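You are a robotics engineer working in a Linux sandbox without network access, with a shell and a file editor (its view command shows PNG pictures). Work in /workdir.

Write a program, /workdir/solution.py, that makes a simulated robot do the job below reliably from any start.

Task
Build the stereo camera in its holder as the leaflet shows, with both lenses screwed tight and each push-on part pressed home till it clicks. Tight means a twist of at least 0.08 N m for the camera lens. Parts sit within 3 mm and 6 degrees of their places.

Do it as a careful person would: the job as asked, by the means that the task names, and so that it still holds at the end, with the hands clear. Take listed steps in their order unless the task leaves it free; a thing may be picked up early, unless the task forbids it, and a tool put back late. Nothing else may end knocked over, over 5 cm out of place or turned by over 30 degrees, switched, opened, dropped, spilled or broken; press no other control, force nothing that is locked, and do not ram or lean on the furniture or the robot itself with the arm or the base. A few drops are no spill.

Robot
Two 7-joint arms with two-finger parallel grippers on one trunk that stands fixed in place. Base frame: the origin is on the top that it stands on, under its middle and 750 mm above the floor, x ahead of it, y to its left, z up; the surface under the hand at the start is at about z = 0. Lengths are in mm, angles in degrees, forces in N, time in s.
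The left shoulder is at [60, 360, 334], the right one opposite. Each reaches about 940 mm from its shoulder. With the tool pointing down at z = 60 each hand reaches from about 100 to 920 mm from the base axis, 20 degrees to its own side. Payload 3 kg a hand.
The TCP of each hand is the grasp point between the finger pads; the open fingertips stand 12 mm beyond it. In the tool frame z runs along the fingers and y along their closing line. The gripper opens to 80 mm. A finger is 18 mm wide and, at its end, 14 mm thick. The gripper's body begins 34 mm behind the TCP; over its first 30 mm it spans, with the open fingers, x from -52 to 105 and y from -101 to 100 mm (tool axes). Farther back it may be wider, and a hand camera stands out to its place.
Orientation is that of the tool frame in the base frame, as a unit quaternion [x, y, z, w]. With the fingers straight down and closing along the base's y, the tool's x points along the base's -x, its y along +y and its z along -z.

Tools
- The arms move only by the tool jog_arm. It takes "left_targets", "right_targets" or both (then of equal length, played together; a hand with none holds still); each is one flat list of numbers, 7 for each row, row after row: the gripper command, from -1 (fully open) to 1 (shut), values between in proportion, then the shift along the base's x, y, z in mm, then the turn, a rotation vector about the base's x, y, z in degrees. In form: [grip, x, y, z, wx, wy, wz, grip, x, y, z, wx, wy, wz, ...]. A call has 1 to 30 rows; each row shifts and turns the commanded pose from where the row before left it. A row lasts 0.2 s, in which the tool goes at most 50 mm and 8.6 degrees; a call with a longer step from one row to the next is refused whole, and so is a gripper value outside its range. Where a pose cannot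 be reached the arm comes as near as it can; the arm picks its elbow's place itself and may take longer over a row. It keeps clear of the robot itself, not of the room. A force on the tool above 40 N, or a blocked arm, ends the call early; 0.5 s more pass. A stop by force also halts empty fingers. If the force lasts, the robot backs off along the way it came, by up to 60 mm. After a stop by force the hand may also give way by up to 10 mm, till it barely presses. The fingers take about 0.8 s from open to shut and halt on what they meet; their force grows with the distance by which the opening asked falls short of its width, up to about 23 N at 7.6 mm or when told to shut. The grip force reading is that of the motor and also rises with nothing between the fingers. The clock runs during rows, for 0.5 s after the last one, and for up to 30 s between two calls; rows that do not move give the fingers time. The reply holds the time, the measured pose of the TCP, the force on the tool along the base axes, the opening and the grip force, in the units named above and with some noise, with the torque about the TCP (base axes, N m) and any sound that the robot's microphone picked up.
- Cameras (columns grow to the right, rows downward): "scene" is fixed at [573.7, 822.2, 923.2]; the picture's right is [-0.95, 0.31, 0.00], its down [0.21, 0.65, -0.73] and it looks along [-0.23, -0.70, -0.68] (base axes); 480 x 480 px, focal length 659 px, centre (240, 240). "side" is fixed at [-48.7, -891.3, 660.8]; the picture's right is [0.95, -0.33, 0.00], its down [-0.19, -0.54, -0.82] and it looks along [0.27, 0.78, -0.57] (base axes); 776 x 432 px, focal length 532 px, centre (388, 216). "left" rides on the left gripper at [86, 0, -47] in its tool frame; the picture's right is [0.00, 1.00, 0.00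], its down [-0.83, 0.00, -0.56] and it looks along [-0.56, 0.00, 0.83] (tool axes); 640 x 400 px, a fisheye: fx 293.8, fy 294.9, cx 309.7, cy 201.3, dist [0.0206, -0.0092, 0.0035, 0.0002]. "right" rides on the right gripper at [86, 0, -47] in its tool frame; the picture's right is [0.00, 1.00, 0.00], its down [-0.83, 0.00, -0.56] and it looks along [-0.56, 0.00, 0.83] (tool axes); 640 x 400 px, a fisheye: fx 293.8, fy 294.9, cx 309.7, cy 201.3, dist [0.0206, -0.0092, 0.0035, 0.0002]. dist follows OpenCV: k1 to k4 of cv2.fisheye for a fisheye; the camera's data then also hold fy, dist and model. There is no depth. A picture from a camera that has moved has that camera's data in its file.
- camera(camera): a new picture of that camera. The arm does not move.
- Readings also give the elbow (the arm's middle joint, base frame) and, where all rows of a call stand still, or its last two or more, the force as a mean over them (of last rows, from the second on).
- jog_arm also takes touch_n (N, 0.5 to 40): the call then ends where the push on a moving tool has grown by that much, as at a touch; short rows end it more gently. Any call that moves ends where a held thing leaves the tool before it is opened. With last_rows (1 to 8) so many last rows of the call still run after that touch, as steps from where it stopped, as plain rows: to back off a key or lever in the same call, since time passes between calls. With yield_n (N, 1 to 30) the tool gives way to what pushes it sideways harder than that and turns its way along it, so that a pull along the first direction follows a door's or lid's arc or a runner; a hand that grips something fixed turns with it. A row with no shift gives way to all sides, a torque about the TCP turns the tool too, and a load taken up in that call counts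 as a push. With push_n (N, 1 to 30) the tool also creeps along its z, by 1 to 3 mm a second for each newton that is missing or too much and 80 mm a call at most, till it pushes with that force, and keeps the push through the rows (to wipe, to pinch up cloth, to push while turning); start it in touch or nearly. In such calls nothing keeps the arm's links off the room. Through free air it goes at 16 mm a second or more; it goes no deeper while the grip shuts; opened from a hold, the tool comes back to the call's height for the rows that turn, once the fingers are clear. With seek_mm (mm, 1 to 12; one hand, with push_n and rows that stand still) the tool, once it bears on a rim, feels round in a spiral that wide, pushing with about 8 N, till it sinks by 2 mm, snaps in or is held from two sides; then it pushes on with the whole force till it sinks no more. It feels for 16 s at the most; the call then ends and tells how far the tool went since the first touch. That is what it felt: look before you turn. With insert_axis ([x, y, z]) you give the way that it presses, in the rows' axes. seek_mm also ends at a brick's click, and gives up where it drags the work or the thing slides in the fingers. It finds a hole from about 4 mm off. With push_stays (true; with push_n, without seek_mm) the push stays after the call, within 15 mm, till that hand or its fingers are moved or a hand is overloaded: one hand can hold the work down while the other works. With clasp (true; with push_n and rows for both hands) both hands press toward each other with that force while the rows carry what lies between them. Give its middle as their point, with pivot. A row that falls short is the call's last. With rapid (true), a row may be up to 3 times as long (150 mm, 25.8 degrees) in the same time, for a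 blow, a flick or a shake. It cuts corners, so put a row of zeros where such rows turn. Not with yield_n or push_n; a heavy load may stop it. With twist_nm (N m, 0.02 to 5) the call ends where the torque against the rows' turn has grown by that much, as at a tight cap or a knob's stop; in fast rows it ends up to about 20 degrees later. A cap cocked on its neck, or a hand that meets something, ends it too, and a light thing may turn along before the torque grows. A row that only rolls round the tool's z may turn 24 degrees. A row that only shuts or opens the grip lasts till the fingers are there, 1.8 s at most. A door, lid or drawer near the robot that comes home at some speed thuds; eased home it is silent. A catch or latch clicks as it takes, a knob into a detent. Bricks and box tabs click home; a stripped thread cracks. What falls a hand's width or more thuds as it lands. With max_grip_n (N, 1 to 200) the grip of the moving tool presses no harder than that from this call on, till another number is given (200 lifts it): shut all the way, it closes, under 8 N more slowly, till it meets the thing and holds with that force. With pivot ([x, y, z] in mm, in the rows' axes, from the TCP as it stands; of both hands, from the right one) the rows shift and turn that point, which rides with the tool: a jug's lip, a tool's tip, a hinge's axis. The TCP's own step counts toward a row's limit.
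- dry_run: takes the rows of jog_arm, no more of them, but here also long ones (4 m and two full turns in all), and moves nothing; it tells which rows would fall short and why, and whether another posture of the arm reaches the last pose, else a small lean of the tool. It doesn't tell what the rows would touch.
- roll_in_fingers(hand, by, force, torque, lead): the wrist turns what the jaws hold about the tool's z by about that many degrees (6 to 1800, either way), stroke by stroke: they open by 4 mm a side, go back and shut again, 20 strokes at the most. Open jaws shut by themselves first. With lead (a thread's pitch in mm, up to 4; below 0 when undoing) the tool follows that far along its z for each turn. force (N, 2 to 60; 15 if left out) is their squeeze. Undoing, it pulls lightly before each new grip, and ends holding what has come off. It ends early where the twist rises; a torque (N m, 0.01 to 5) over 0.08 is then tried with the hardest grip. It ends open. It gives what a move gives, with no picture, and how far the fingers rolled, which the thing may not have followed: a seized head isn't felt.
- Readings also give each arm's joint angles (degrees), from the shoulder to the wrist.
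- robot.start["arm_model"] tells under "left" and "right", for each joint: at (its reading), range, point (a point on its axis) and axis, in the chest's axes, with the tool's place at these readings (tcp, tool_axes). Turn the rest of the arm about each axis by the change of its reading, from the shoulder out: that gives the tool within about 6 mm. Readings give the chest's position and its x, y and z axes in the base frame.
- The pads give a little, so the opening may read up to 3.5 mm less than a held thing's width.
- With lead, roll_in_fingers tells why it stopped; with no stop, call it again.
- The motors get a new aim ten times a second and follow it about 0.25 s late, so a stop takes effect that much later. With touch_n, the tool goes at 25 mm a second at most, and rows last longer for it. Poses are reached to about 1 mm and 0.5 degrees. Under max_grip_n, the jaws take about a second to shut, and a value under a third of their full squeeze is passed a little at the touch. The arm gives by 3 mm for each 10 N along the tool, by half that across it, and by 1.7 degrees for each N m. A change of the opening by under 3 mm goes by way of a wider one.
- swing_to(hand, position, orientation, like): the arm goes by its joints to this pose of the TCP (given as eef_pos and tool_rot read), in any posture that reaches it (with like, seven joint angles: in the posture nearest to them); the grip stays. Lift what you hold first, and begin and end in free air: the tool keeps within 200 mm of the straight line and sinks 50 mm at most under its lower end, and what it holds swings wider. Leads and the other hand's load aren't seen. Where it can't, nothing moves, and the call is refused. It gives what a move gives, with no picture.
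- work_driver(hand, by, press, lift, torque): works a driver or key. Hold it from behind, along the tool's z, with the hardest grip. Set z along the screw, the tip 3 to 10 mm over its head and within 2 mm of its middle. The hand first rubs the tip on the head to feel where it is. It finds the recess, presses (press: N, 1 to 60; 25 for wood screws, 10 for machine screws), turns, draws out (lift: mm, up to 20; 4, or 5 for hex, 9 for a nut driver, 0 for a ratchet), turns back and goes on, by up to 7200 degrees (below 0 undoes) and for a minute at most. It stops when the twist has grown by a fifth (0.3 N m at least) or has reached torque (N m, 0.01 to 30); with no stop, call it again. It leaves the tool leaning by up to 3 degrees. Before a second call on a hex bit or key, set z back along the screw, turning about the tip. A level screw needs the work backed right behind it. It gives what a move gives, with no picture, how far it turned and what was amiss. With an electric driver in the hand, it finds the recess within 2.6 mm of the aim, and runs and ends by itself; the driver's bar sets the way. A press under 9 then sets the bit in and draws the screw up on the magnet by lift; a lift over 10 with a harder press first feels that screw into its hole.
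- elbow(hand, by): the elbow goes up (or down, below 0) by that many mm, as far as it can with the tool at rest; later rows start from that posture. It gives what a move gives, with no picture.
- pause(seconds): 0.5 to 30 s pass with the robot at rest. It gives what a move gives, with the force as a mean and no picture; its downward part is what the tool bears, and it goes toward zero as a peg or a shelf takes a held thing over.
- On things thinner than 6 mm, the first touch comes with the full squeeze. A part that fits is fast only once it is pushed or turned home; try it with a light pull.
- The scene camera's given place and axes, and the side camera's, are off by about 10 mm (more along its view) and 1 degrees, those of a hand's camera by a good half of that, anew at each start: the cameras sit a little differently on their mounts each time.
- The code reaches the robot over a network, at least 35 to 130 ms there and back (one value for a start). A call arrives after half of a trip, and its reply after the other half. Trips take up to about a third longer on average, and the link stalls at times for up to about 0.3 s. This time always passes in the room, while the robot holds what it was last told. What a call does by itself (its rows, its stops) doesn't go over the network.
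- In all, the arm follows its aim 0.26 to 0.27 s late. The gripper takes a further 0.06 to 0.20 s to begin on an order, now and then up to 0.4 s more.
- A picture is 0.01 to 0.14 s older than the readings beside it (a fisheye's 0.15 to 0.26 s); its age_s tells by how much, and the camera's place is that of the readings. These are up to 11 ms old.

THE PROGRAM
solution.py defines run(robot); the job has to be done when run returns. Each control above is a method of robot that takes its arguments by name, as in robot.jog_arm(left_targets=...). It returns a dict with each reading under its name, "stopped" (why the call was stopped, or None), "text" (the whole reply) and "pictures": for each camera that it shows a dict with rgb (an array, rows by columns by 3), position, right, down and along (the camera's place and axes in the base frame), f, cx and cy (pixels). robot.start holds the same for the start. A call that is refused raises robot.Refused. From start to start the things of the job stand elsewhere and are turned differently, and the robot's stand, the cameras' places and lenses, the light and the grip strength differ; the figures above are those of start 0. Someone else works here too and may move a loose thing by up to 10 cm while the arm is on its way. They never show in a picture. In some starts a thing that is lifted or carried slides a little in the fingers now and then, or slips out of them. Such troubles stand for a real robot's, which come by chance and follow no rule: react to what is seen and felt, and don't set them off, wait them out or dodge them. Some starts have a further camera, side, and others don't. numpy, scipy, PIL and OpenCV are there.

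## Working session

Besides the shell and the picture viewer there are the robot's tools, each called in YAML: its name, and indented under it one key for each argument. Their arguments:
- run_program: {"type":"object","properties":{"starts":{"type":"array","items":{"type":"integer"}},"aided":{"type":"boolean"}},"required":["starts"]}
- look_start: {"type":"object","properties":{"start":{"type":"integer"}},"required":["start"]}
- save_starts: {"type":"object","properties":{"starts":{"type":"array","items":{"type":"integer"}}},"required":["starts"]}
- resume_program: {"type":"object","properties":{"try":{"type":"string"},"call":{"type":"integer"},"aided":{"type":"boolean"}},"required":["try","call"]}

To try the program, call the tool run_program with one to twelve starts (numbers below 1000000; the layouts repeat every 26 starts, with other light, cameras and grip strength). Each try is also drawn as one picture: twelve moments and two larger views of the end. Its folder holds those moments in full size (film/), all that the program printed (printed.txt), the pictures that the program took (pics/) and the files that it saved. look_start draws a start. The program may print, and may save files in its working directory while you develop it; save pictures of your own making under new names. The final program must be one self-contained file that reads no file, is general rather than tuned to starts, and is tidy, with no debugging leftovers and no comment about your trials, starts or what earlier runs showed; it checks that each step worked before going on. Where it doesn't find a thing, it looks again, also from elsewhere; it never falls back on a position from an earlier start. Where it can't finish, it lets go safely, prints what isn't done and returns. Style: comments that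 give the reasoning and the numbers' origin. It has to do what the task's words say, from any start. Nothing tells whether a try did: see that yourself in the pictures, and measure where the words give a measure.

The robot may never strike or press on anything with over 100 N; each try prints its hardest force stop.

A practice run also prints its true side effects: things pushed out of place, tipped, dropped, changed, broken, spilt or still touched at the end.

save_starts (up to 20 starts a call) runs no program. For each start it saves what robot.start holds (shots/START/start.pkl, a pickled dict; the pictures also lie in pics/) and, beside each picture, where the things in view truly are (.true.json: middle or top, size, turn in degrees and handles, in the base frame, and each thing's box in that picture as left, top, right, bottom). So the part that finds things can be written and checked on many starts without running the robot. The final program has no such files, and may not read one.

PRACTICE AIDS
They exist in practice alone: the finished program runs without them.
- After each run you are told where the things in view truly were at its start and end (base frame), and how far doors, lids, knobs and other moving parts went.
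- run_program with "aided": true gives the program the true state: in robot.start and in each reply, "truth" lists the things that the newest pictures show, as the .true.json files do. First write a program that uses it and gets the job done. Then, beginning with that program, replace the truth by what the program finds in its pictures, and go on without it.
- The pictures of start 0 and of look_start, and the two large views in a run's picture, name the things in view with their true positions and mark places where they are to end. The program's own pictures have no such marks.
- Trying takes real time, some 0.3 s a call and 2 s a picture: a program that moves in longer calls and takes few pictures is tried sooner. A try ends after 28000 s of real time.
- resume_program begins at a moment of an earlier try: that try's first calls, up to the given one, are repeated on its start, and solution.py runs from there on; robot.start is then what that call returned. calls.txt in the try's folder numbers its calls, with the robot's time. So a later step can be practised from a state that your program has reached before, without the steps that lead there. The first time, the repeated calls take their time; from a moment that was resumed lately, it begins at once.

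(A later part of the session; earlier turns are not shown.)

View /workdir/v/m.png

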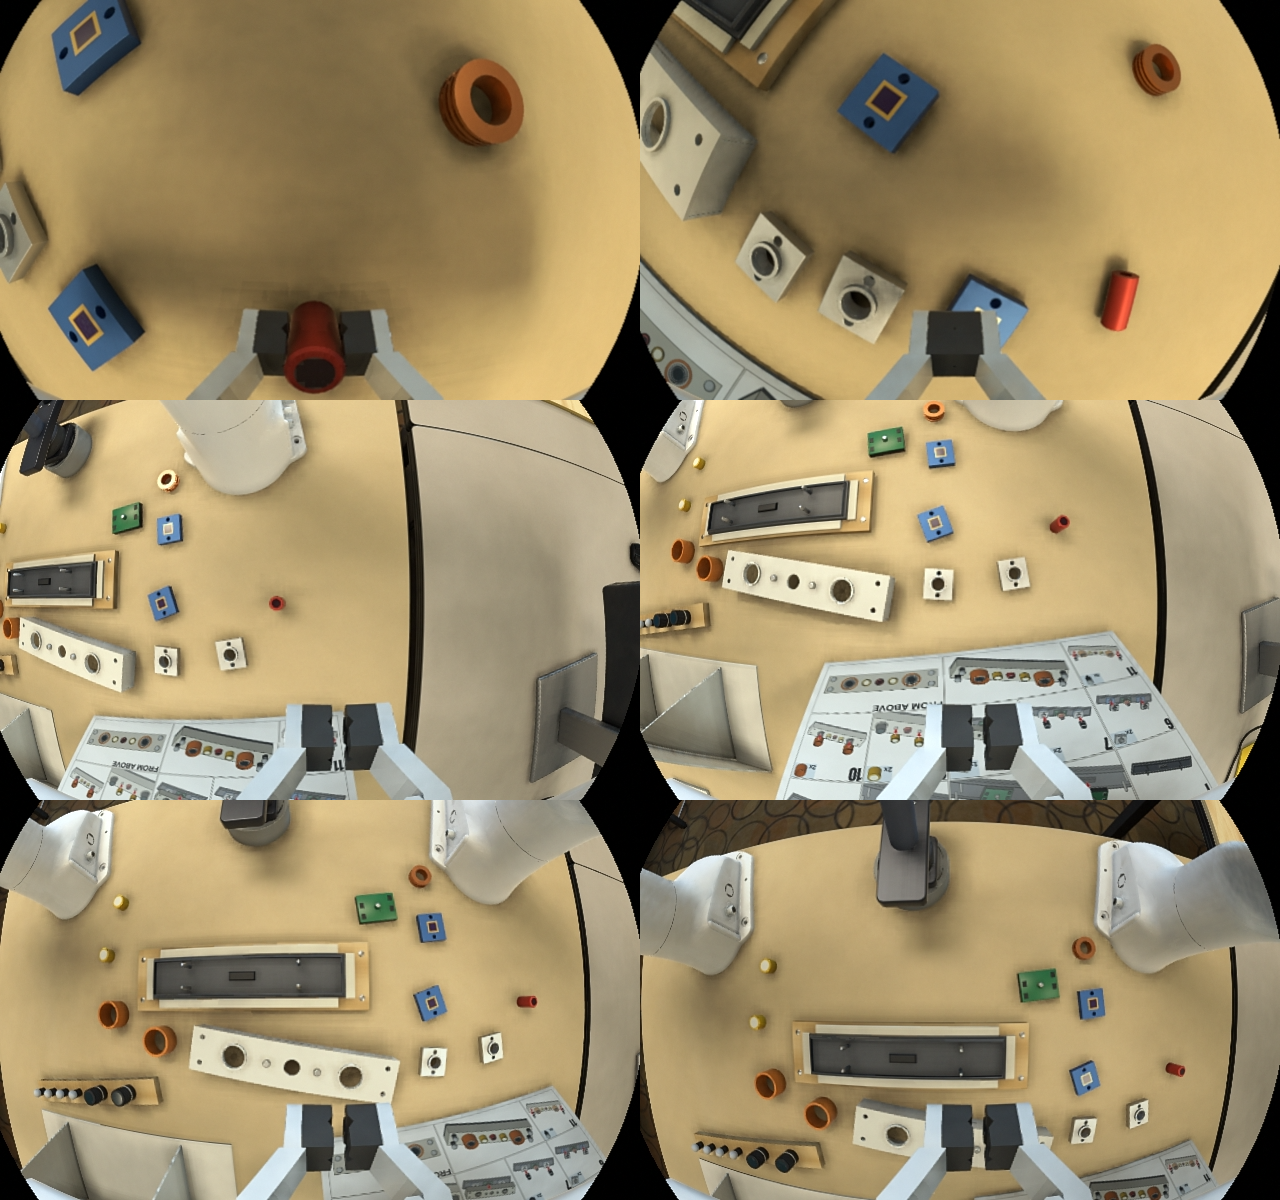

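```bash
cd /workdir && wc -l src/* && cat src/10_geometry.py src/20_shapes.py src/25_parts.py
```

```text
   72 src/10_geometry.py
  122 src/20_shapes.py
  105 src/25_parts.py
  181 src/30_vision.py
  162 src/35_finding.py
  144 src/40_hand.py
   95 src/50_bench.py
   44 src/60_routes.py
  163 src/70_survey.py
  213 src/75_plan.py
  215 src/80_job.py
 1516 total
import copy
import functools
import itertools
import math
import re
from dataclasses import dataclass

import cv2
import numpy as np
from scipy.ndimage import grey_opening, minimum_filter1d
from scipy.spatial.transform import Rotation


# ---------------------------------------------------------------------------------------------
# Poses (4 x 4 matrices; mm and degrees throughout)
# ---------------------------------------------------------------------------------------------

def pose(x=0.0, y=0.0, z=0.0, rx=0.0, ry=0.0, rz=0.0):
    """A shift, and a turn given as a rotation vector."""
    m = np.eye(4)
    m[:3, :3] = cv2.Rodrigues(np.radians(np.array([rx, ry, rz], float)))[0]
    m[:3, 3] = x, y, z
    return m


def inverse(m):
    out = np.eye(4)
    out[:3, :3] = m[:3, :3].T
    out[:3, 3] = -m[:3, :3].T @ m[:3, 3]
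    return out


def carry(m, points):
    return np.asarray(points, float) @ m[:3, :3].T + m[:3, 3]


def shifted(m, x=0.0, y=0.0, z=0.0):
    """The same pose, moved along the base axes."""
    out = m.copy()
    out[:3, 3] += x, y, z
    return out


def turn_between(a, b):
    """The rotation vector, about the base axes, that takes pose a to pose b."""
    return Rotation.from_matrix(b[:3, :3] @ a[:3, :3].T).as_rotvec(degrees=True)


def yaw_of(m):
    """The heading of a pose, read from its y axis, which a tool pointing down shares with the base."""
    return math.degrees(math.atan2(-m[0, 1], m[1, 1]))


def lean_of(m):
    return math.degrees(math.acos(min(1.0, abs(m[2, 2]))))


def wrap(angle, period=360.0):
    return (angle + period / 2) % period - period / 2


def apart(a, b):
    """The distance between two poses, seen from above."""
    return math.hypot(a[0, 3] - b[0, 3], a[1, 3] - b[1, 3])


def tool_down(x, y, z, yaw=0.0, tip=0.0):
    """Fingers down; at yaw 0 the camera trails toward the robot. A tip swings the fingers toward
    the camera's side, so that the hand leans the other way and the camera rises."""
    return pose(x, y, z, rz=yaw) @ pose(ry=180.0 + tip)


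# ---------------------------------------------------------------------------------------------
# Shapes: a few solids and the edges that a picture shows of them
# ---------------------------------------------------------------------------------------------

class Shape:
    """Built up by chained calls. The origin is the middle of the underside, z is up."""

    def __init__(self, spacing=2.0):
        self.spacing = spacing          # between two sample points on an edge
        self.boxes, self.drums, self.balls, self.outlined_drums = [], [], [], []
        self.points, self.tangents = np.zeros((0, 3)), np.zeros((0, 3))

    def _add(self, points, tangents):
        self.points = np.vstack([self.points, points])
        self.tangents = np.vstack([self.tangents, tangents])
        return self

    def line(self, a, b):
        a, b = np.array(a, float), np.array(b, float)
        length = np.linalg.norm(b - a)
        count = max(1, int(length / self.spacing - 0.37))
        along = (np.arange(count) + 1.0) / (count + 1.0)
        return self._add(a + along[:, None] * (b - a), np.tile((b - a) / length, (count, 1)))

    def frame(self, length, width, z, x=0.0, y=0.0):
        corners = [(x + i * length / 2, y + j * width / 2, z) for i, j in ((1, 1), (-1, 1), (-1, -1), (1, -1))]
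        for k in range(4):
            self.line(corners[k - 1], corners[k])
        return self

    def ring(self, diameter, z, x=0.0, y=0.0):
        count = max(8, 4 * int(diameter * math.pi / self.spacing / 4 + 0.5))
        angle = (np.arange(count) + 0.5) * 2 * math.pi / count
        c, s, zero = np.cos(angle), np.sin(angle), np.zeros(count)
        return self._add(np.c_[x + c * diameter / 2, y + s * diameter / 2, zero + z], np.c_[-s, c, zero])

    def box(self, length, width, low, high, x=0.0, y=0.0, edges="top sides foot"):
        self.boxes.append([(x - length / 2, y - width / 2, low), (x + length / 2, y + width / 2, high)])
        if "top" in edges:
            self.frame(length, width, high, x, y)
        if "foot" in edges:
            self.frame(length, width, low, x, y)
        if "sides" in edges:
            for cx in (x - length / 2, x + length / 2):
                for cy in (y - width / 2, y + width / 2):
                    self.line((cx, cy, low), (cx, cy, high))
        return self

    def drum(self, diameter, low, high, x=0.0, y=0.0, edges="top sides foot"):
        self.drums.append((x, y, diameter / 2, low, high))
        if "top" in edges:
            self.ring(diameter, high, x, y)
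        if "foot" in edges:
            self.ring(diameter, low, x, y)
        if "sides" in edges:
            self.outlined_drums.append(self.drums[-1])
        return self

    def ball(self, diameter, z):
        self.balls.append((z, diameter / 2))
        return self

    def crosswise(self):
        """The same solids, without the edges that run along x."""
        shape, across = copy.copy(self), abs(self.tangents[:, 0]) < 0.9
        shape.points, shape.tangents = self.points[across], self.tangents[across]
        return shape

    def hulls(self):
        """For each solid, points that span it."""
        angle = np.linspace(0, 2 * math.pi, 16, endpoint=False)
        for low, high in self.boxes:
            yield np.array(list(itertools.product(*zip(low, high))), float)
        for x, y, radius, low, high in self.drums + [(0, 0, r, z - r, z + r) for z, r in self.balls]:
            yield np.array([(x + radius * math.cos(a), y + radius * math.sin(a), z) for a in angle for z in (low, high)])

    def edges(self, eye):
        """Sample points and their tangents, with the outlines that round solids have from the eye."""
        points, tangents = [self.points], [self.tangents]
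        for x, y, radius, low, high in self.outlined_drums:
            distance = math.hypot(eye[0] - x, eye[1] - y)
            if distance > 1.5 * radius:
                count = max(1, int((high - low) / self.spacing - 0.37))
                z = low + (high - low) * (np.arange(count) + 1.0) / (count + 1.0)
                for side in (1, -1):
                    angle = math.atan2(eye[1] - y, eye[0] - x) + side * math.acos(radius / distance)
                    points.append(np.c_[0 * z + x + radius * math.cos(angle), 0 * z + y + radius * math.sin(angle), z])
                    tangents.append(np.tile([0.0, 0.0, 1.0], (count, 1)))
        for z, radius in self.balls:
            sight = eye - (0.0, 0.0, z)
            distance = np.linalg.norm(sight)
            u, v = np.linalg.svd(sight[None])[2][1:]
            angle = np.linspace(0, 2 * math.pi, 32, endpoint=False)[:, None]
            sine = radius / distance
            points.append((0.0, 0.0, z) + sight * sine ** 2
                          + radius * math.sqrt(1 - sine ** 2) * (u * np.cos(angle) + v * np.sin(angle)))
            tangents.append(v * np.cos(angle) - u * np.sin(angle))
        return np.vstack(points), np.vstack(tangents)

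    def hides(self, points, eye, grow=-0.25):
        """Which points have a solid between them and the eye. Solids are shrunk a little by default,
        so that none hides its own edges."""
        way = eye - points
        way[np.abs(way) < 1e-9] = 1e-9
        hidden = np.zeros(len(points), bool)
        for low, high in self.boxes:
            a, b = (np.subtract(low, grow) - points) / way, (np.add(high, grow) - points) / way
            hidden |= np.maximum(np.minimum(a, b).max(1), 0) < np.minimum(np.maximum(a, b).min(1), 1)
        flat = (way[:, :2] ** 2).sum(1)
        for x, y, radius, low, high in self.drums:
            a, b = (low - grow - points[:, 2]) / way[:, 2], (high + grow - points[:, 2]) / way[:, 2]
            first, last = np.maximum(np.minimum(a, b), 0), np.minimum(np.maximum(a, b), 1)
            off = points[:, :2] - (x, y)
            nearest = np.clip(-(off * way[:, :2]).sum(1) / flat, first, last)
            hidden |= (first < last) & (np.linalg.norm(off + nearest[:, None] * way[:, :2], axis=1) < radius + grow)
        for z, radius in self.balls:
            off = points - (0.0, 0.0, z)
            nearest = np.clip(-(off * way).sum(1) / (way ** 2).sum(1), 0, 1)
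            hidden |= np.linalg.norm(off + nearest[:, None] * way, axis=1) < radius + grow
        return hidden


# ---------------------------------------------------------------------------------------------
# The kit. Sizes were measured in close pictures; x runs along the camera's long side.
# ---------------------------------------------------------------------------------------------

def holder_shape():
    """The screwed-down board, its four fences and the camera's back; the origin is on the table."""
    shape = Shape(3.0).box(324, 92, 0, 12, edges="").box(270, 58, 12, 19.5, edges="top")
    shape.frame(258.4, 46.1, 26.8).frame(258.4, 46.1, 19.6)
    shape.box(34.4, 10.1, 20, 26.3, edges="top").frame(35.8, 11.7, 19.6)
    for i in (1, -1):
        shape.box(250.8, 11.7, 12, 16.6, y=35.5 * i, edges="top").box(11.6, 58.7, 12, 16.6, x=141.6 * i, edges="top")
        shape.box(264, 3, 20, 26.8, y=24.55 * i, edges="").box(3, 52, 20, 26.8, x=130.7 * i, edges="")
        for j in (1, -1):
            shape.drum(5, 20, 45, 75 * i, 14.5 * j, edges="sides").ring(7.2, 12.5, 157.3 * i, 29.5 * j)
    return shape


def processor_shape():
    shape = Shape().box(53.7, 39.7, 0, 11.4).drum(7.9, 11.4, 18.5, edges="sides foot").ring(5, 19.5)
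    for i in (1, -1):
        shape.frame(6.1, 8.1, 11.4, 21 * i, 12 * i).frame(6.1, 8.1, 11.4, 21 * i, -4 * i)
    return shape


def sensor_shape():
    shape = Shape().box(37.8, 39.9, 0, 10.7).frame(16.3, 16.3, 10.7).frame(11.6, 11.6, 10.7)
    return shape.ring(5.9, 10.7, y=14.5).ring(5.9, 10.7, y=-14.5)


def mount_shape():
    shape = Shape().box(38, 40, 0, 11.4).drum(21.5, 11.4, 16.6, edges="top foot").ring(17.1, 16.6)
    return shape.ring(5.9, 11.4, y=14.5).ring(5.9, 11.4, y=-14.5)


def lens_shape():
    return Shape(1.5).drum(16, 0, 8, edges="sides foot").drum(25.7, 8.3, 41.3).ring(25.7, 19.6).ring(25.7, 22)


def cover_shape():
    shape = Shape(3.0).box(270, 58, 0, 35.8).ring(20.4, 35.8)
    for i in (1, -1):
        shape.drum(34, 35.8, 39.6, 75 * i, edges="top foot").ring(29.1, 39.6, 75 * i)
        shape.drum(10, 35.8, 41.7, 32 * i, edges="sides foot").ring(6.5, 43.2, 32 * i)
        shape.ring(6.4, 35.8, 121 * i, 17).ring(6.4, 35.8, 121 * i, -17)
    return shape


def marker_shape():
    return Shape(1.5).drum(5.6, 0, 10, edges="sides").drum(13.7, 10, 22, edges="sides foot").ball(15.8, 28.7)


# Colours as tints (see Shot) less the table's: that way the light and the camera's cast drop out.
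WHITE, GREY, BLACK = (0.25, -0.11, 0.22), (-0.72, -0.12, 0.29), (-1.2, -0.12, 0.22)
GREEN, BLUE, RED = (-0.66, -0.69, -0.1), (-0.25, -0.45, 0.65), (-0.6, 0.48, 0.0)
ORANGE, YELLOW, HOLLOW = (-0.3, 0.29, -0.23), (-0.2, 0.04, -0.33), (-1.1, 0.0, 0.0)


@dataclass(frozen=True, eq=False)
class Kind:
    name: str
    shape: Shape
    size: tuple                 # length, width, height
    face: float                 # the height at which `patches` lie
    patches: tuple              # (colour, outer, inner): a number is a circle's diameter, a pair a rectangle
    grip: float = 0.0           # the TCP's usual height over the underside while it is held
    shallow: float = 0.0        # the fingertips reach down at least to this height
    stands_at: float = 0.0      # the underside's height as supplied: lenses and markers stand in a rack

    @property
    def round(self):
        return self.size[0] == self.size[1]


HOLDER = Kind("holder", holder_shape(), (324, 92, 46), 20, ((GREY, (266, 54), 0),))
PROCESSOR = Kind("processor module", processor_shape(), (54, 40, 20), 11, ((GREEN, (52, 38), 10),), 14.5, 6.5)
PROJECTOR = Kind("pattern projector", Shape(1.5).drum(17.6, 0, 32.8).ring(11.6, 34.1), (18, 18, 34), 30,
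                 ((RED, 18, 10),), 24, 20)
SINK = Kind("heat sink", Shape().drum(31.9, 0, 13.8).ring(19, 13.8), (32, 32, 14), 14,
            ((ORANGE, 31, 20), (HOLLOW, 14, 0)), 14.5, 8)
SENSOR = Kind("image sensor", sensor_shape(), (38, 40, 11), 11, ((BLUE, (36, 38), (18, 18)),), 14.5, 5.5)
MOUNT = Kind("lens mount", mount_shape(), (38, 40, 17), 12, ((WHITE, (36, 38), 22), (HOLLOW, 13, 0)), 14.5, 6.5)
LENS = Kind("camera lens", lens_shape(), (26, 26, 42), 36, ((BLACK, 26, 14),), 32, 28, 8)
COVER = Kind("camera cover", cover_shape(), (270, 58, 43), 36, ((WHITE, (266, 54), 24), (HOLLOW, 14, 0)), 36, 29)
LAMP = Kind("work lamp", Shape(1.5).drum(21.8, 0, 17.1, edges="sides foot").ring(16, 18.1), (22, 22, 18), 18,
            ((WHITE, 13, 0), (YELLOW, 24, 18)), 14.5, 9.5)
HOOD = Kind("lens hood", Shape().drum(41.7, 0, 29.8).ring(35.4, 29.8), (42, 42, 30), 30, ((ORANGE, 42, 35),), 22, 19)
MARKER = Kind("tracking marker", marker_shape(), (16, 16, 37), 30, ((WHITE, 14, 0),), 29, 21, 6)


@dataclass(frozen=True)
class Step:
    """One step of the leaflet. Heights are those of the part's underside, over the table."""
    kind: Kind
    seats: tuple                # x and y in the holder's frame
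    z: float                    # once it is home
    entry: float                # how far above that it first meets its pins, peg or hole
    clicks: bool = False


MIDDLE, EYES = ((0, 0),), ((75, 0), (-75, 0))
STEPS = (Step(PROCESSOR, MIDDLE, 20, 7, True), Step(PROJECTOR, MIDDLE, 31.5, 9, True), Step(SINK, MIDDLE, 31.7, 34),
         Step(SENSOR, EYES, 20, 27), Step(MOUNT, EYES, 31, 16), Step(LENS, EYES, 43, 5), Step(COVER, MIDDLE, 20, 62, True),
         Step(LAMP, ((32, 0), (-32, 0)), 56, 7, True), Step(HOOD, EYES, 56, 26, True),
         Step(MARKER, ((121, 17), (121, -17), (-121, 17), (-121, -17)), 46, 10))
STEP_OF = {step.kind: step for step in STEPS}
```

```bash
cd /workdir && cat src/30_vision.py src/35_finding.py
```

```text
# ---------------------------------------------------------------------------------------------
# Pictures, and fitting shapes to them
# ---------------------------------------------------------------------------------------------

# The hand camera in the tool frame, as the robot's description gives it (34.25 degrees of slant).
CAMERA_IN_TOOL = pose(86.0, 0.0, -47.0, ry=-34.25) @ pose(rz=90.0)
FISHEYE_FIELD = 60.0        # degrees off the axis; the picture's corners are black from about 62 on
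WIDE_FIT = (8.0, 6.0, 4.0, 3.0, 2.0, 1.5)       # how far edges are sought in each round of a fit, in pixels
EDGE_CONTRAST = 2.5         # grey levels per pixel that count as an edge, above the grain


def finger_shape(opening):
    """What the fingers hide, in the tool frame: the pads and the links that slant away above them."""
    shape = Shape()
    for side in (1, -1):
        shape.box(18, 15, -13, 12, y=side * (opening / 2 + 7.5), edges="")
        shape.box(22, 40, -45, -7, y=side * (opening / 2 + 23), edges="")
    return shape


class Shot:
    """One picture of a hand camera, with the tool's pose and the camera's seat on the tool."""

    def __init__(self, picture, tool, mount, opening):
        self.tool, self.mount, self.fingers = tool, mount, finger_shape(opening)
        self.focal = np.float32([picture["f"], picture["fy"]])
        self.centre = np.float32([picture["cx"], picture["cy"]])
        self.dist = np.float32(picture["dist"])
        smooth = cv2.GaussianBlur(picture["rgb"].astype(np.float32), (0, 0), 0.7)
        # Tones serve for edges: brightness and two colour differences, scaled to a common exposure.
        gain = np.float32(170.0 / max(60.0, np.percentile(smooth[::4, ::4].mean(2), 80)))
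        self.tones = gain * smooth @ np.float32([[0.33, 0.7, -0.4], [0.34, -0.7, -0.4], [0.33, 0.0, 0.8]])
        # Tints serve for colours: the logarithms of brightness, red over green and blue over green.
        self.tints = np.log(smooth + 6) @ np.float32([[1 / 3, 1, 0], [1 / 3, -1, -1], [1 / 3, 0, 1]])
        rows, columns = smooth.shape[:2]
        coarse = np.dstack(np.meshgrid(np.arange(2.0, columns, 4), np.arange(2.0, rows, 4)))
        far = carry(inverse(tool), self.camera[:3, 3] + 500 * self.rays(coarse)).reshape(-1, 3)
        free = self.shows(coarse) & ~self.fingers.hides(far, mount[:3, 3], 5).reshape(coarse.shape[:2])
        self.free = cv2.resize(free.astype(np.float32), (columns, rows))
        self.table = None           # the table's tint; the hand that took the picture fills it in

    @property
    def camera(self):
        return self.tool @ self.mount

    def _spread(self, angle):
        k, square = self.dist, angle * angle
        return 1 + square * (k[0] + square * (k[1] + square * (k[2] + square * k[3])))

    def pixels(self, points):
        """Where points, given in the camera's frame, fall in the picture."""
        radius = np.hypot(points[..., 0], points[..., 1]) + 1e-9
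        angle = np.arctan2(radius, points[..., 2])
        return points[..., :2] * (angle * self._spread(angle) / radius)[..., None] * self.focal + self.centre

    def project(self, points):
        return self.pixels(carry(inverse(self.camera), points))

    def rays(self, pixels):
        """The directions, in the base frame, that pixels look along."""
        flat = (np.asarray(pixels, float) - self.centre) / self.focal
        reach = np.linalg.norm(flat, axis=-1) + 1e-9
        angle = reach
        for _ in range(4):
            angle = reach / self._spread(angle)
        rays = np.concatenate([flat * (np.sin(angle) / reach)[..., None], np.cos(angle)[..., None]], -1)
        return rays @ self.camera[:3, :3].T

    def tints_at(self, points):
        """The tints at an array of points (two leading axes), and a weight that is 0 where the picture
        doesn't show them and falls to a half at 20 degrees off the vertical."""
        sight = (points - self.camera[:3, 3]).astype(np.float32)
        pixels = self.pixels(sight @ self.camera[:3, :3].astype(np.float32))
        steep = (sight[..., 2] ** 2 / np.einsum("ijk,ijk->ij", sight, sight)) ** 6
        return sample(self.tints, pixels), steep * (sample(self.free, pixels) > 0.9)

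    def shows(self, pixels, margin=4):
        rows, columns = self.tones.shape[:2]
        x, y = pixels[..., 0], pixels[..., 1]
        round_part = np.linalg.norm((pixels - self.centre) / self.focal, axis=-1) < math.radians(FISHEYE_FIELD)
        return round_part & (x > margin) & (x < columns - 1 - margin) & (y > margin) & (y < rows - 1 - margin)


def sample(image, pixels):
    """The image at an array of pixel places (two leading axes), interpolated."""
    return cv2.remap(image, np.ascontiguousarray(pixels, np.float32), None, cv2.INTER_LINEAR,
                     borderMode=cv2.BORDER_REPLICATE)


class Sighting:
    """A shape as one picture should show it. Screens are (shape, pose) pairs that may stand before it."""

    def __init__(self, shot, shape, screens=()):
        self.shot, self.shape, self.screens = shot, shape, screens

    def unhidden(self, points, seen):
        """Which of the shape's points the camera sees, with the shape at pose `seen` in its frame."""
        shot = self.shot
        in_camera = carry(seen, points)
        free = shot.shows(shot.pixels(in_camera)) & ~self.shape.hides(points, inverse(seen)[:3, 3])
        free &= ~shot.fingers.hides(carry(shot.mount, in_camera), shot.mount[:3, 3], 0.5)
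        for shape, place in self.screens:
            to_screen = inverse(place) @ shot.camera
            free &= ~shape.hides(carry(to_screen, in_camera), to_screen[:3, 3], 0.3)
        return free

    def outline(self, seen):
        """The visible edge points, their pixels and their normals in the picture."""
        points, tangents = self.shape.edges(inverse(seen)[:3, 3])
        free = self.unhidden(points, seen)
        points, tangents = points[free], tangents[free]
        pixels = self.shot.pixels(carry(seen, points))
        along = self.shot.pixels(carry(seen, points + 0.1 * tangents)) - pixels
        along /= np.linalg.norm(along, axis=1, keepdims=True) + 1e-9
        return points, pixels, np.c_[-along[:, 1], along[:, 0]]

    def match(self, seen, reach):
        """For each edge point, the picture's edge within `reach` pixels across it, and a weight."""
        points, pixels, normals = self.outline(seen)
        if not len(points):
            return points, pixels, normals, np.zeros(0)
        steps = np.arange(-reach - 1.0, reach + 1.01, 0.5)
        across = pixels[:, None] + steps[None, :, None] * normals[:, None]
        along = np.c_[normals[:, 1], -normals[:, 0]][:, None]
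        profile = sum(sample(self.shot.tones, across + k * along) for k in (-1.0, 0.0, 1.0)) / 3
        slope = np.linalg.norm(profile[:, 2:] - profile[:, :-2], axis=2)
        before, here, after, steps = slope[:, :-2], slope[:, 1:-1], slope[:, 2:], steps[2:-2]
        peak = (here >= before) & (here > after) & (here > EDGE_CONTRAST)
        # Near edges are preferred to strong ones, or a bold neighbour would draw the fit away.
        best = np.argmax(peak * np.sqrt(here) * np.exp(-(steps / reach) ** 2), axis=1)
        pick = np.arange(len(points)), best
        bend = np.minimum(before[pick] - 2 * here[pick] + after[pick], -1e-6)
        offset = steps[best] + 0.25 * np.clip((before[pick] - after[pick]) / bend, -1, 1)
        return points, pixels + offset[:, None] * normals, normals, peak[pick] * np.minimum(here[pick] / 10.0, 1.0)

    def search(self, seen, trials, apart_by):
        """How well the outline lies on the picture's edges after each trial move (in the shape's frame).
        The picture is blurred to suit trials that are that many mm apart."""
        blur = max(1.0, 0.6 * apart_by * self.shot.focal[0] / np.linalg.norm(seen[:3, 3]))
        points, pixels, normals = self.outline(seen)
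        if len(points) < 8:
            return np.zeros(len(trials))
        stride = 1 + len(points) // 160
        points, normals = points[::stride], normals[::stride].astype(np.float32)
        moves = seen @ trials
        pixels = self.shot.pixels(points @ moves[:, :3, :3].transpose(0, 2, 1) + moves[:, None, :3, 3])
        tones = cv2.GaussianBlur(self.shot.tones, (0, 0), blur)
        step = np.linalg.norm(sample(tones, pixels + blur * normals) - sample(tones, pixels - blur * normals), axis=2)
        return (step / (step + 20.0) * self.shot.shows(pixels)).mean(1)


def fit(sightings, seen_at, spread, reaches=(4.0, 3.0, 2.0, 1.5)):
    """Finds the unknowns that lay all outlines on the pictures' edges.

    seen_at(unknowns) gives each sighting's pose in its camera's frame. The unknowns start at 0 and are
    expected within `spread`. Returns them, the share of the visible edge points that found an edge,
    and their standard errors.
    """
    unknowns, prior = np.zeros(len(spread)), np.diag(1.0 / np.square(spread))
    for reach in reaches:
        matches = [s.match(seen, reach) for s, seen in zip(sightings, seen_at(unknowns))]
        strength = np.concatenate([m[3] for m in matches])
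        if len(strength) < 8:
            return unknowns, 0.0, np.array(spread, float)

        def misses(values):
            return np.concatenate([((s.shot.pixels(carry(seen, points)) - found) * normals).sum(1) for
                                   s, seen, (points, found, normals, _) in zip(sightings, seen_at(values), matches)])

        miss = misses(unknowns)
        slopes = np.array([(misses(unknowns + step) - miss) / 0.01 for step in 0.01 * np.eye(len(spread))]).T
        change = np.zeros(len(spread))
        for _ in range(6):
            weight = strength / (1 + ((miss + slopes @ change) / (0.3 * reach)) ** 2)
            normal = slopes.T @ (slopes * weight[:, None]) + prior
            change = -np.linalg.solve(normal, slopes.T @ (weight * miss) + prior @ unknowns)
        unknowns = unknowns + change
    share = np.mean((strength > 0) & (np.abs(miss + slopes @ change) < 1.0))
    return unknowns, float(share), np.sqrt(np.diag(np.linalg.inv(normal)))


# ---------------------------------------------------------------------------------------------
# Finding things: by colour in a plan of the table, then exactly by their edges
# ---------------------------------------------------------------------------------------------

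CELL = 2.0                  # mm; plans cover what the arms can reach on this side of the leaflets
PLAN_X, PLAN_Y = np.meshgrid(np.arange(-60, 700, CELL, np.float32), np.arange(-760, 760, CELL, np.float32), indexing="ij")


def cells(points):
    """The plan's row and column under each point."""
    return tuple(((points[..., k] - plan[0, 0]) / CELL + 0.5).astype(int).clip(0, plan.shape[k] - 1)
                 for k, plan in enumerate((PLAN_X, PLAN_Y)))


def around(place, radius):
    return np.hypot(PLAN_X - place[0, 3], PLAN_Y - place[1, 3]) < radius


def table_tint(shot, hue=None):
    """The table's tint in a picture. From high up it is what most of the bench shows; in a close
    picture it is told from the parts by its hue, which the same camera has seen from high up."""
    if hue is None:
        bench = np.mgrid[120:400:6, -450:450:6, 0:1].reshape(3, -1).T
        tints, weight = shot.tints_at(bench[None])
        return np.median(tints[weight > 0], axis=0)
    tints = shot.tints[::4, ::4].reshape(-1, 3)
    off = np.linalg.norm(tints[:, 1:] - hue, axis=1)
    return np.median(tints[off <= max(0.08, np.percentile(off, 5))], axis=0)


def plan_view(shots, z, window=np.s_[:, :]):
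    """The tints, less the table's, as they lie in the plane at that height; steep views count most."""
    points = np.dstack([PLAN_X[window], PLAN_Y[window], 0 * PLAN_X[window] + z])
    total, weights = np.float32(0), np.float32(1e-9)
    for shot in shots:
        tints, weight = shot.tints_at(points)
        total, weights = total + weight[..., None] * (tints - shot.table), weights + weight[..., None]
    return total / weights


def likeness(tints, colour):
    """From 0 for the table to 1 for that colour. Shade changes brightness most, so it counts least."""
    scale = np.float32([0.3, 1.0, 1.0])
    tints, colour = tints * scale, np.float32(colour) * scale
    along = tints @ colour / (colour @ colour)
    aside = np.linalg.norm(tints - np.clip(along, 0, 1.5)[..., None] * colour, axis=-1)
    return np.clip(along, 0, 1) * np.exp(-(aside / (0.1 + 0.25 * np.linalg.norm(colour))) ** 2)


def mean_between(image, outer, inner, yaw):
    """At each cell, the image's mean between two circles (diameters) or rectangles (pairs) about it."""
    reach = math.ceil(np.linalg.norm(outer) / 2 / CELL)
    grid = np.mgrid[-reach:reach + 1, -reach:reach + 1].transpose(1, 2, 0) * CELL @ pose(rz=yaw)[:2, :2]

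    def within(size):
        inside = size / 2 - np.linalg.norm(grid, axis=2) if np.isscalar(size) else (np.divide(size, 2) - abs(grid)).min(2)
        return np.clip(inside / CELL + 0.5, 0, 1) * np.any(size)

    area = within(outer) - within(inner)
    return cv2.filter2D(image, -1, (area / area.sum()).astype(np.float32), borderType=cv2.BORDER_CONSTANT)


def colour_spots(shots, kind, z, allowed, most, yaws=None):
    """The places, best first, where the kind's patches show and their main colour ends around them."""
    left, top, width, height = cv2.boundingRect(allowed.astype(np.uint8))
    pad = int(kind.size[0] / 2 / CELL) + 8
    window = np.s_[max(0, top - pad):top + height + pad, max(0, left - pad):left + width + pad]
    tints, x, y = plan_view(shots, z + kind.face, window), PLAN_X[window], PLAN_Y[window]
    maps = [likeness(tints, colour) for colour, _, _ in kind.patches]
    edge = kind.patches[0][1]
    best, heading = np.zeros(x.shape), np.zeros(x.shape)
    for yaw in yaws or ([0] if kind.round else range(-180, 0, 5 if kind.size[0] > 100 else 15)):
        means = [mean_between(m, outer, inner, yaw) for m, (_, outer, inner) in zip(maps, kind.patches)]
        means[0] -= mean_between(maps[0], np.add(edge, 18), np.add(edge, 8), yaw)
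        score = np.prod(np.clip(means, 0, 1), axis=0) ** (1 / len(means)) * allowed[window]
        heading[score > best] = yaw
        best = np.maximum(best, score)
    spots = []
    while len(spots) < most and best.max() > 0.2:
        at = np.unravel_index(best.argmax(), best.shape)
        spots.append((best[at], pose(x[at], y[at], z, rz=heading[at])))
        best[np.hypot(x - x[at], y - y[at]) < 0.6 * kind.size[0] + 6] = 0
    return spots


def settle(shots, kind, guess, reach, screens=()):
    """Slides a thing that rests at about `guess`, by up to `reach` mm, till its edges fit.
    Returns its pose and the share of its edges that were found."""
    sightings = [Sighting(shot, kind.shape, screens) for shot in shots]

    def moved(start, x, y, yaw):
        return shifted(start, x, y) @ pose(0, 0, 0, *(yaw * start[2, :3]))

    turn = 0 if kind.round else 1.5 if kind.size[0] > 100 else 6
    shifts = np.linspace(-reach, reach, 13)
    trials = np.array([shifted(turned, x, y) for turned in (moved(guess, 0, 0, yaw) for yaw in {-turn, 0, turn})
                       for x in shifts for y in shifts])
    start = trials[sum(s.search(inverse(s.shot.camera) @ guess, inverse(guess) @ trials, reach / 6) for s in sightings).argmax()]
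    found, share, _ = fit(sightings, lambda u: [inverse(shot.camera) @ moved(start, *u) for shot in shots], [3, 3, 3])
    return moved(start, *found), share


def slide_lengthwise(shots, kind, place, reach):
    """The long edges of a long thing fit anywhere along it, so those across it have to tell where it is.
    Returns the best place within `reach`, and how well these edges fit there."""
    sightings = [Sighting(shot, kind.shape.crosswise()) for shot in shots]

    def agreement(x):
        strength = np.concatenate([s.match(inverse(s.shot.camera) @ place @ pose(x), 1.5)[3] for s in sightings])
        return strength.sum() / (len(strength) + 20)

    best = max(np.arange(-reach, reach + 1.0), key=agreement)
    return place @ pose(best), agreement(best)


def finds(shots, kind, allowed, most, views=3):
    """What looks like this kind, standing as supplied: (quality, pose), best first."""
    found = []
    for colour, guess in colour_spots(shots, kind, kind.stands_at, allowed, most):
        best = sorted(shots, key=lambda s: -s.tints_at(carry(guess, kind.shape.points)[None])[1].mean())[:views]
        # A nearly square part may show its colours a quarter turn off; its holes decide.
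        turns = (0, 90) if 0 < abs(kind.size[0] - kind.size[1]) < 5 else (0,)
        place, share = max((settle(best, kind, guess @ pose(rz=turn), 8) for turn in turns), key=lambda f: f[1])
        if kind.size[0] > 100:
            place, share = settle(best, kind, slide_lengthwise(best, kind, place, 90)[0], 3)
        found.append((math.sqrt(colour) * share, place))
    return sorted(found, key=lambda f: -f[0])


def calibrate_on_holder(shots, holder):
    """Corrects, in place, the seat of the camera that took these shots: with the right one, the holder
    stands on the table and at one place in all of them. Returns that place, or None if there is none."""
    mount, sightings = shots[0].mount, []
    mount[:] = CAMERA_IN_TOOL
    # Unknown are the holder's place and the camera's shift. To begin with, z is 0 and the shift some 10 mm.
    equations, sides = [np.diag([0, 0, 2.0, 0.1, 0.1, 0.1])], [np.zeros(6)]
    shift = np.zeros(3)
    for shot in shots:
        sighting, to_camera, eye = Sighting(shot, HOLDER.shape), inverse(shot.camera), shot.camera[:3, 3]
        for _, spot in colour_spots([shot], HOLDER, 0.0, around(holder, 45), 1, [yaw_of(holder)]):
            sight = (spot[:3, 3] - eye) / (spot[2, 3] - eye[2])
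            guess, _ = max((settle([shot], HOLDER, pose(*(spot[:3, 3] + z * sight), rz=yaw_of(holder)), 8)
                            for z in range(-21, 22, 7)), key=lambda found: found[1])
            for reach in (60, 8):
                found, share, _ = fit([sighting], lambda u: [to_camera @ guess @ pose(*u)], [5, 5, 8, 1, 1, 2], WIDE_FIT)
                guess, agreement = slide_lengthwise([shot], HOLDER, guess @ pose(*found), reach)
            if share > 0.6 and agreement > 0.4:
                sightings.append(sighting)
                equations.append(np.c_[np.eye(3), -shot.camera[:3, :3]])
                sides.append(guess[:3, 3] - shot.camera[:3, :3] @ shift)
                place = np.linalg.lstsq(np.vstack(equations), np.concatenate(sides), rcond=None)[0]
                holder, shift = pose(*place[:3], rz=yaw_of(guess)), place[3:]
                mount[:] = CAMERA_IN_TOOL @ pose(*shift)
    if len(sightings) < 4:
        return None
    # That is good to a millimetre or two. Now all edges of all shots together, with the camera's turn as well.
    found, share, _ = fit(sightings, lambda u: [inverse(s.shot.tool @ mount @ pose(*u[:6])) @ holder @ pose(*u[6:9], rz=u[9])
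                                                for s in sightings], [3, 3, 3, 1, 1, 1, 3, 3, 3, 1], WIDE_FIT)
    if share < 0.6 or abs(holder[2, 3] + found[8]) > 2.5:
        return None
    mount[:] = mount @ pose(*found[:6])
    return holder @ pose(*found[6:9], rz=found[9])
```

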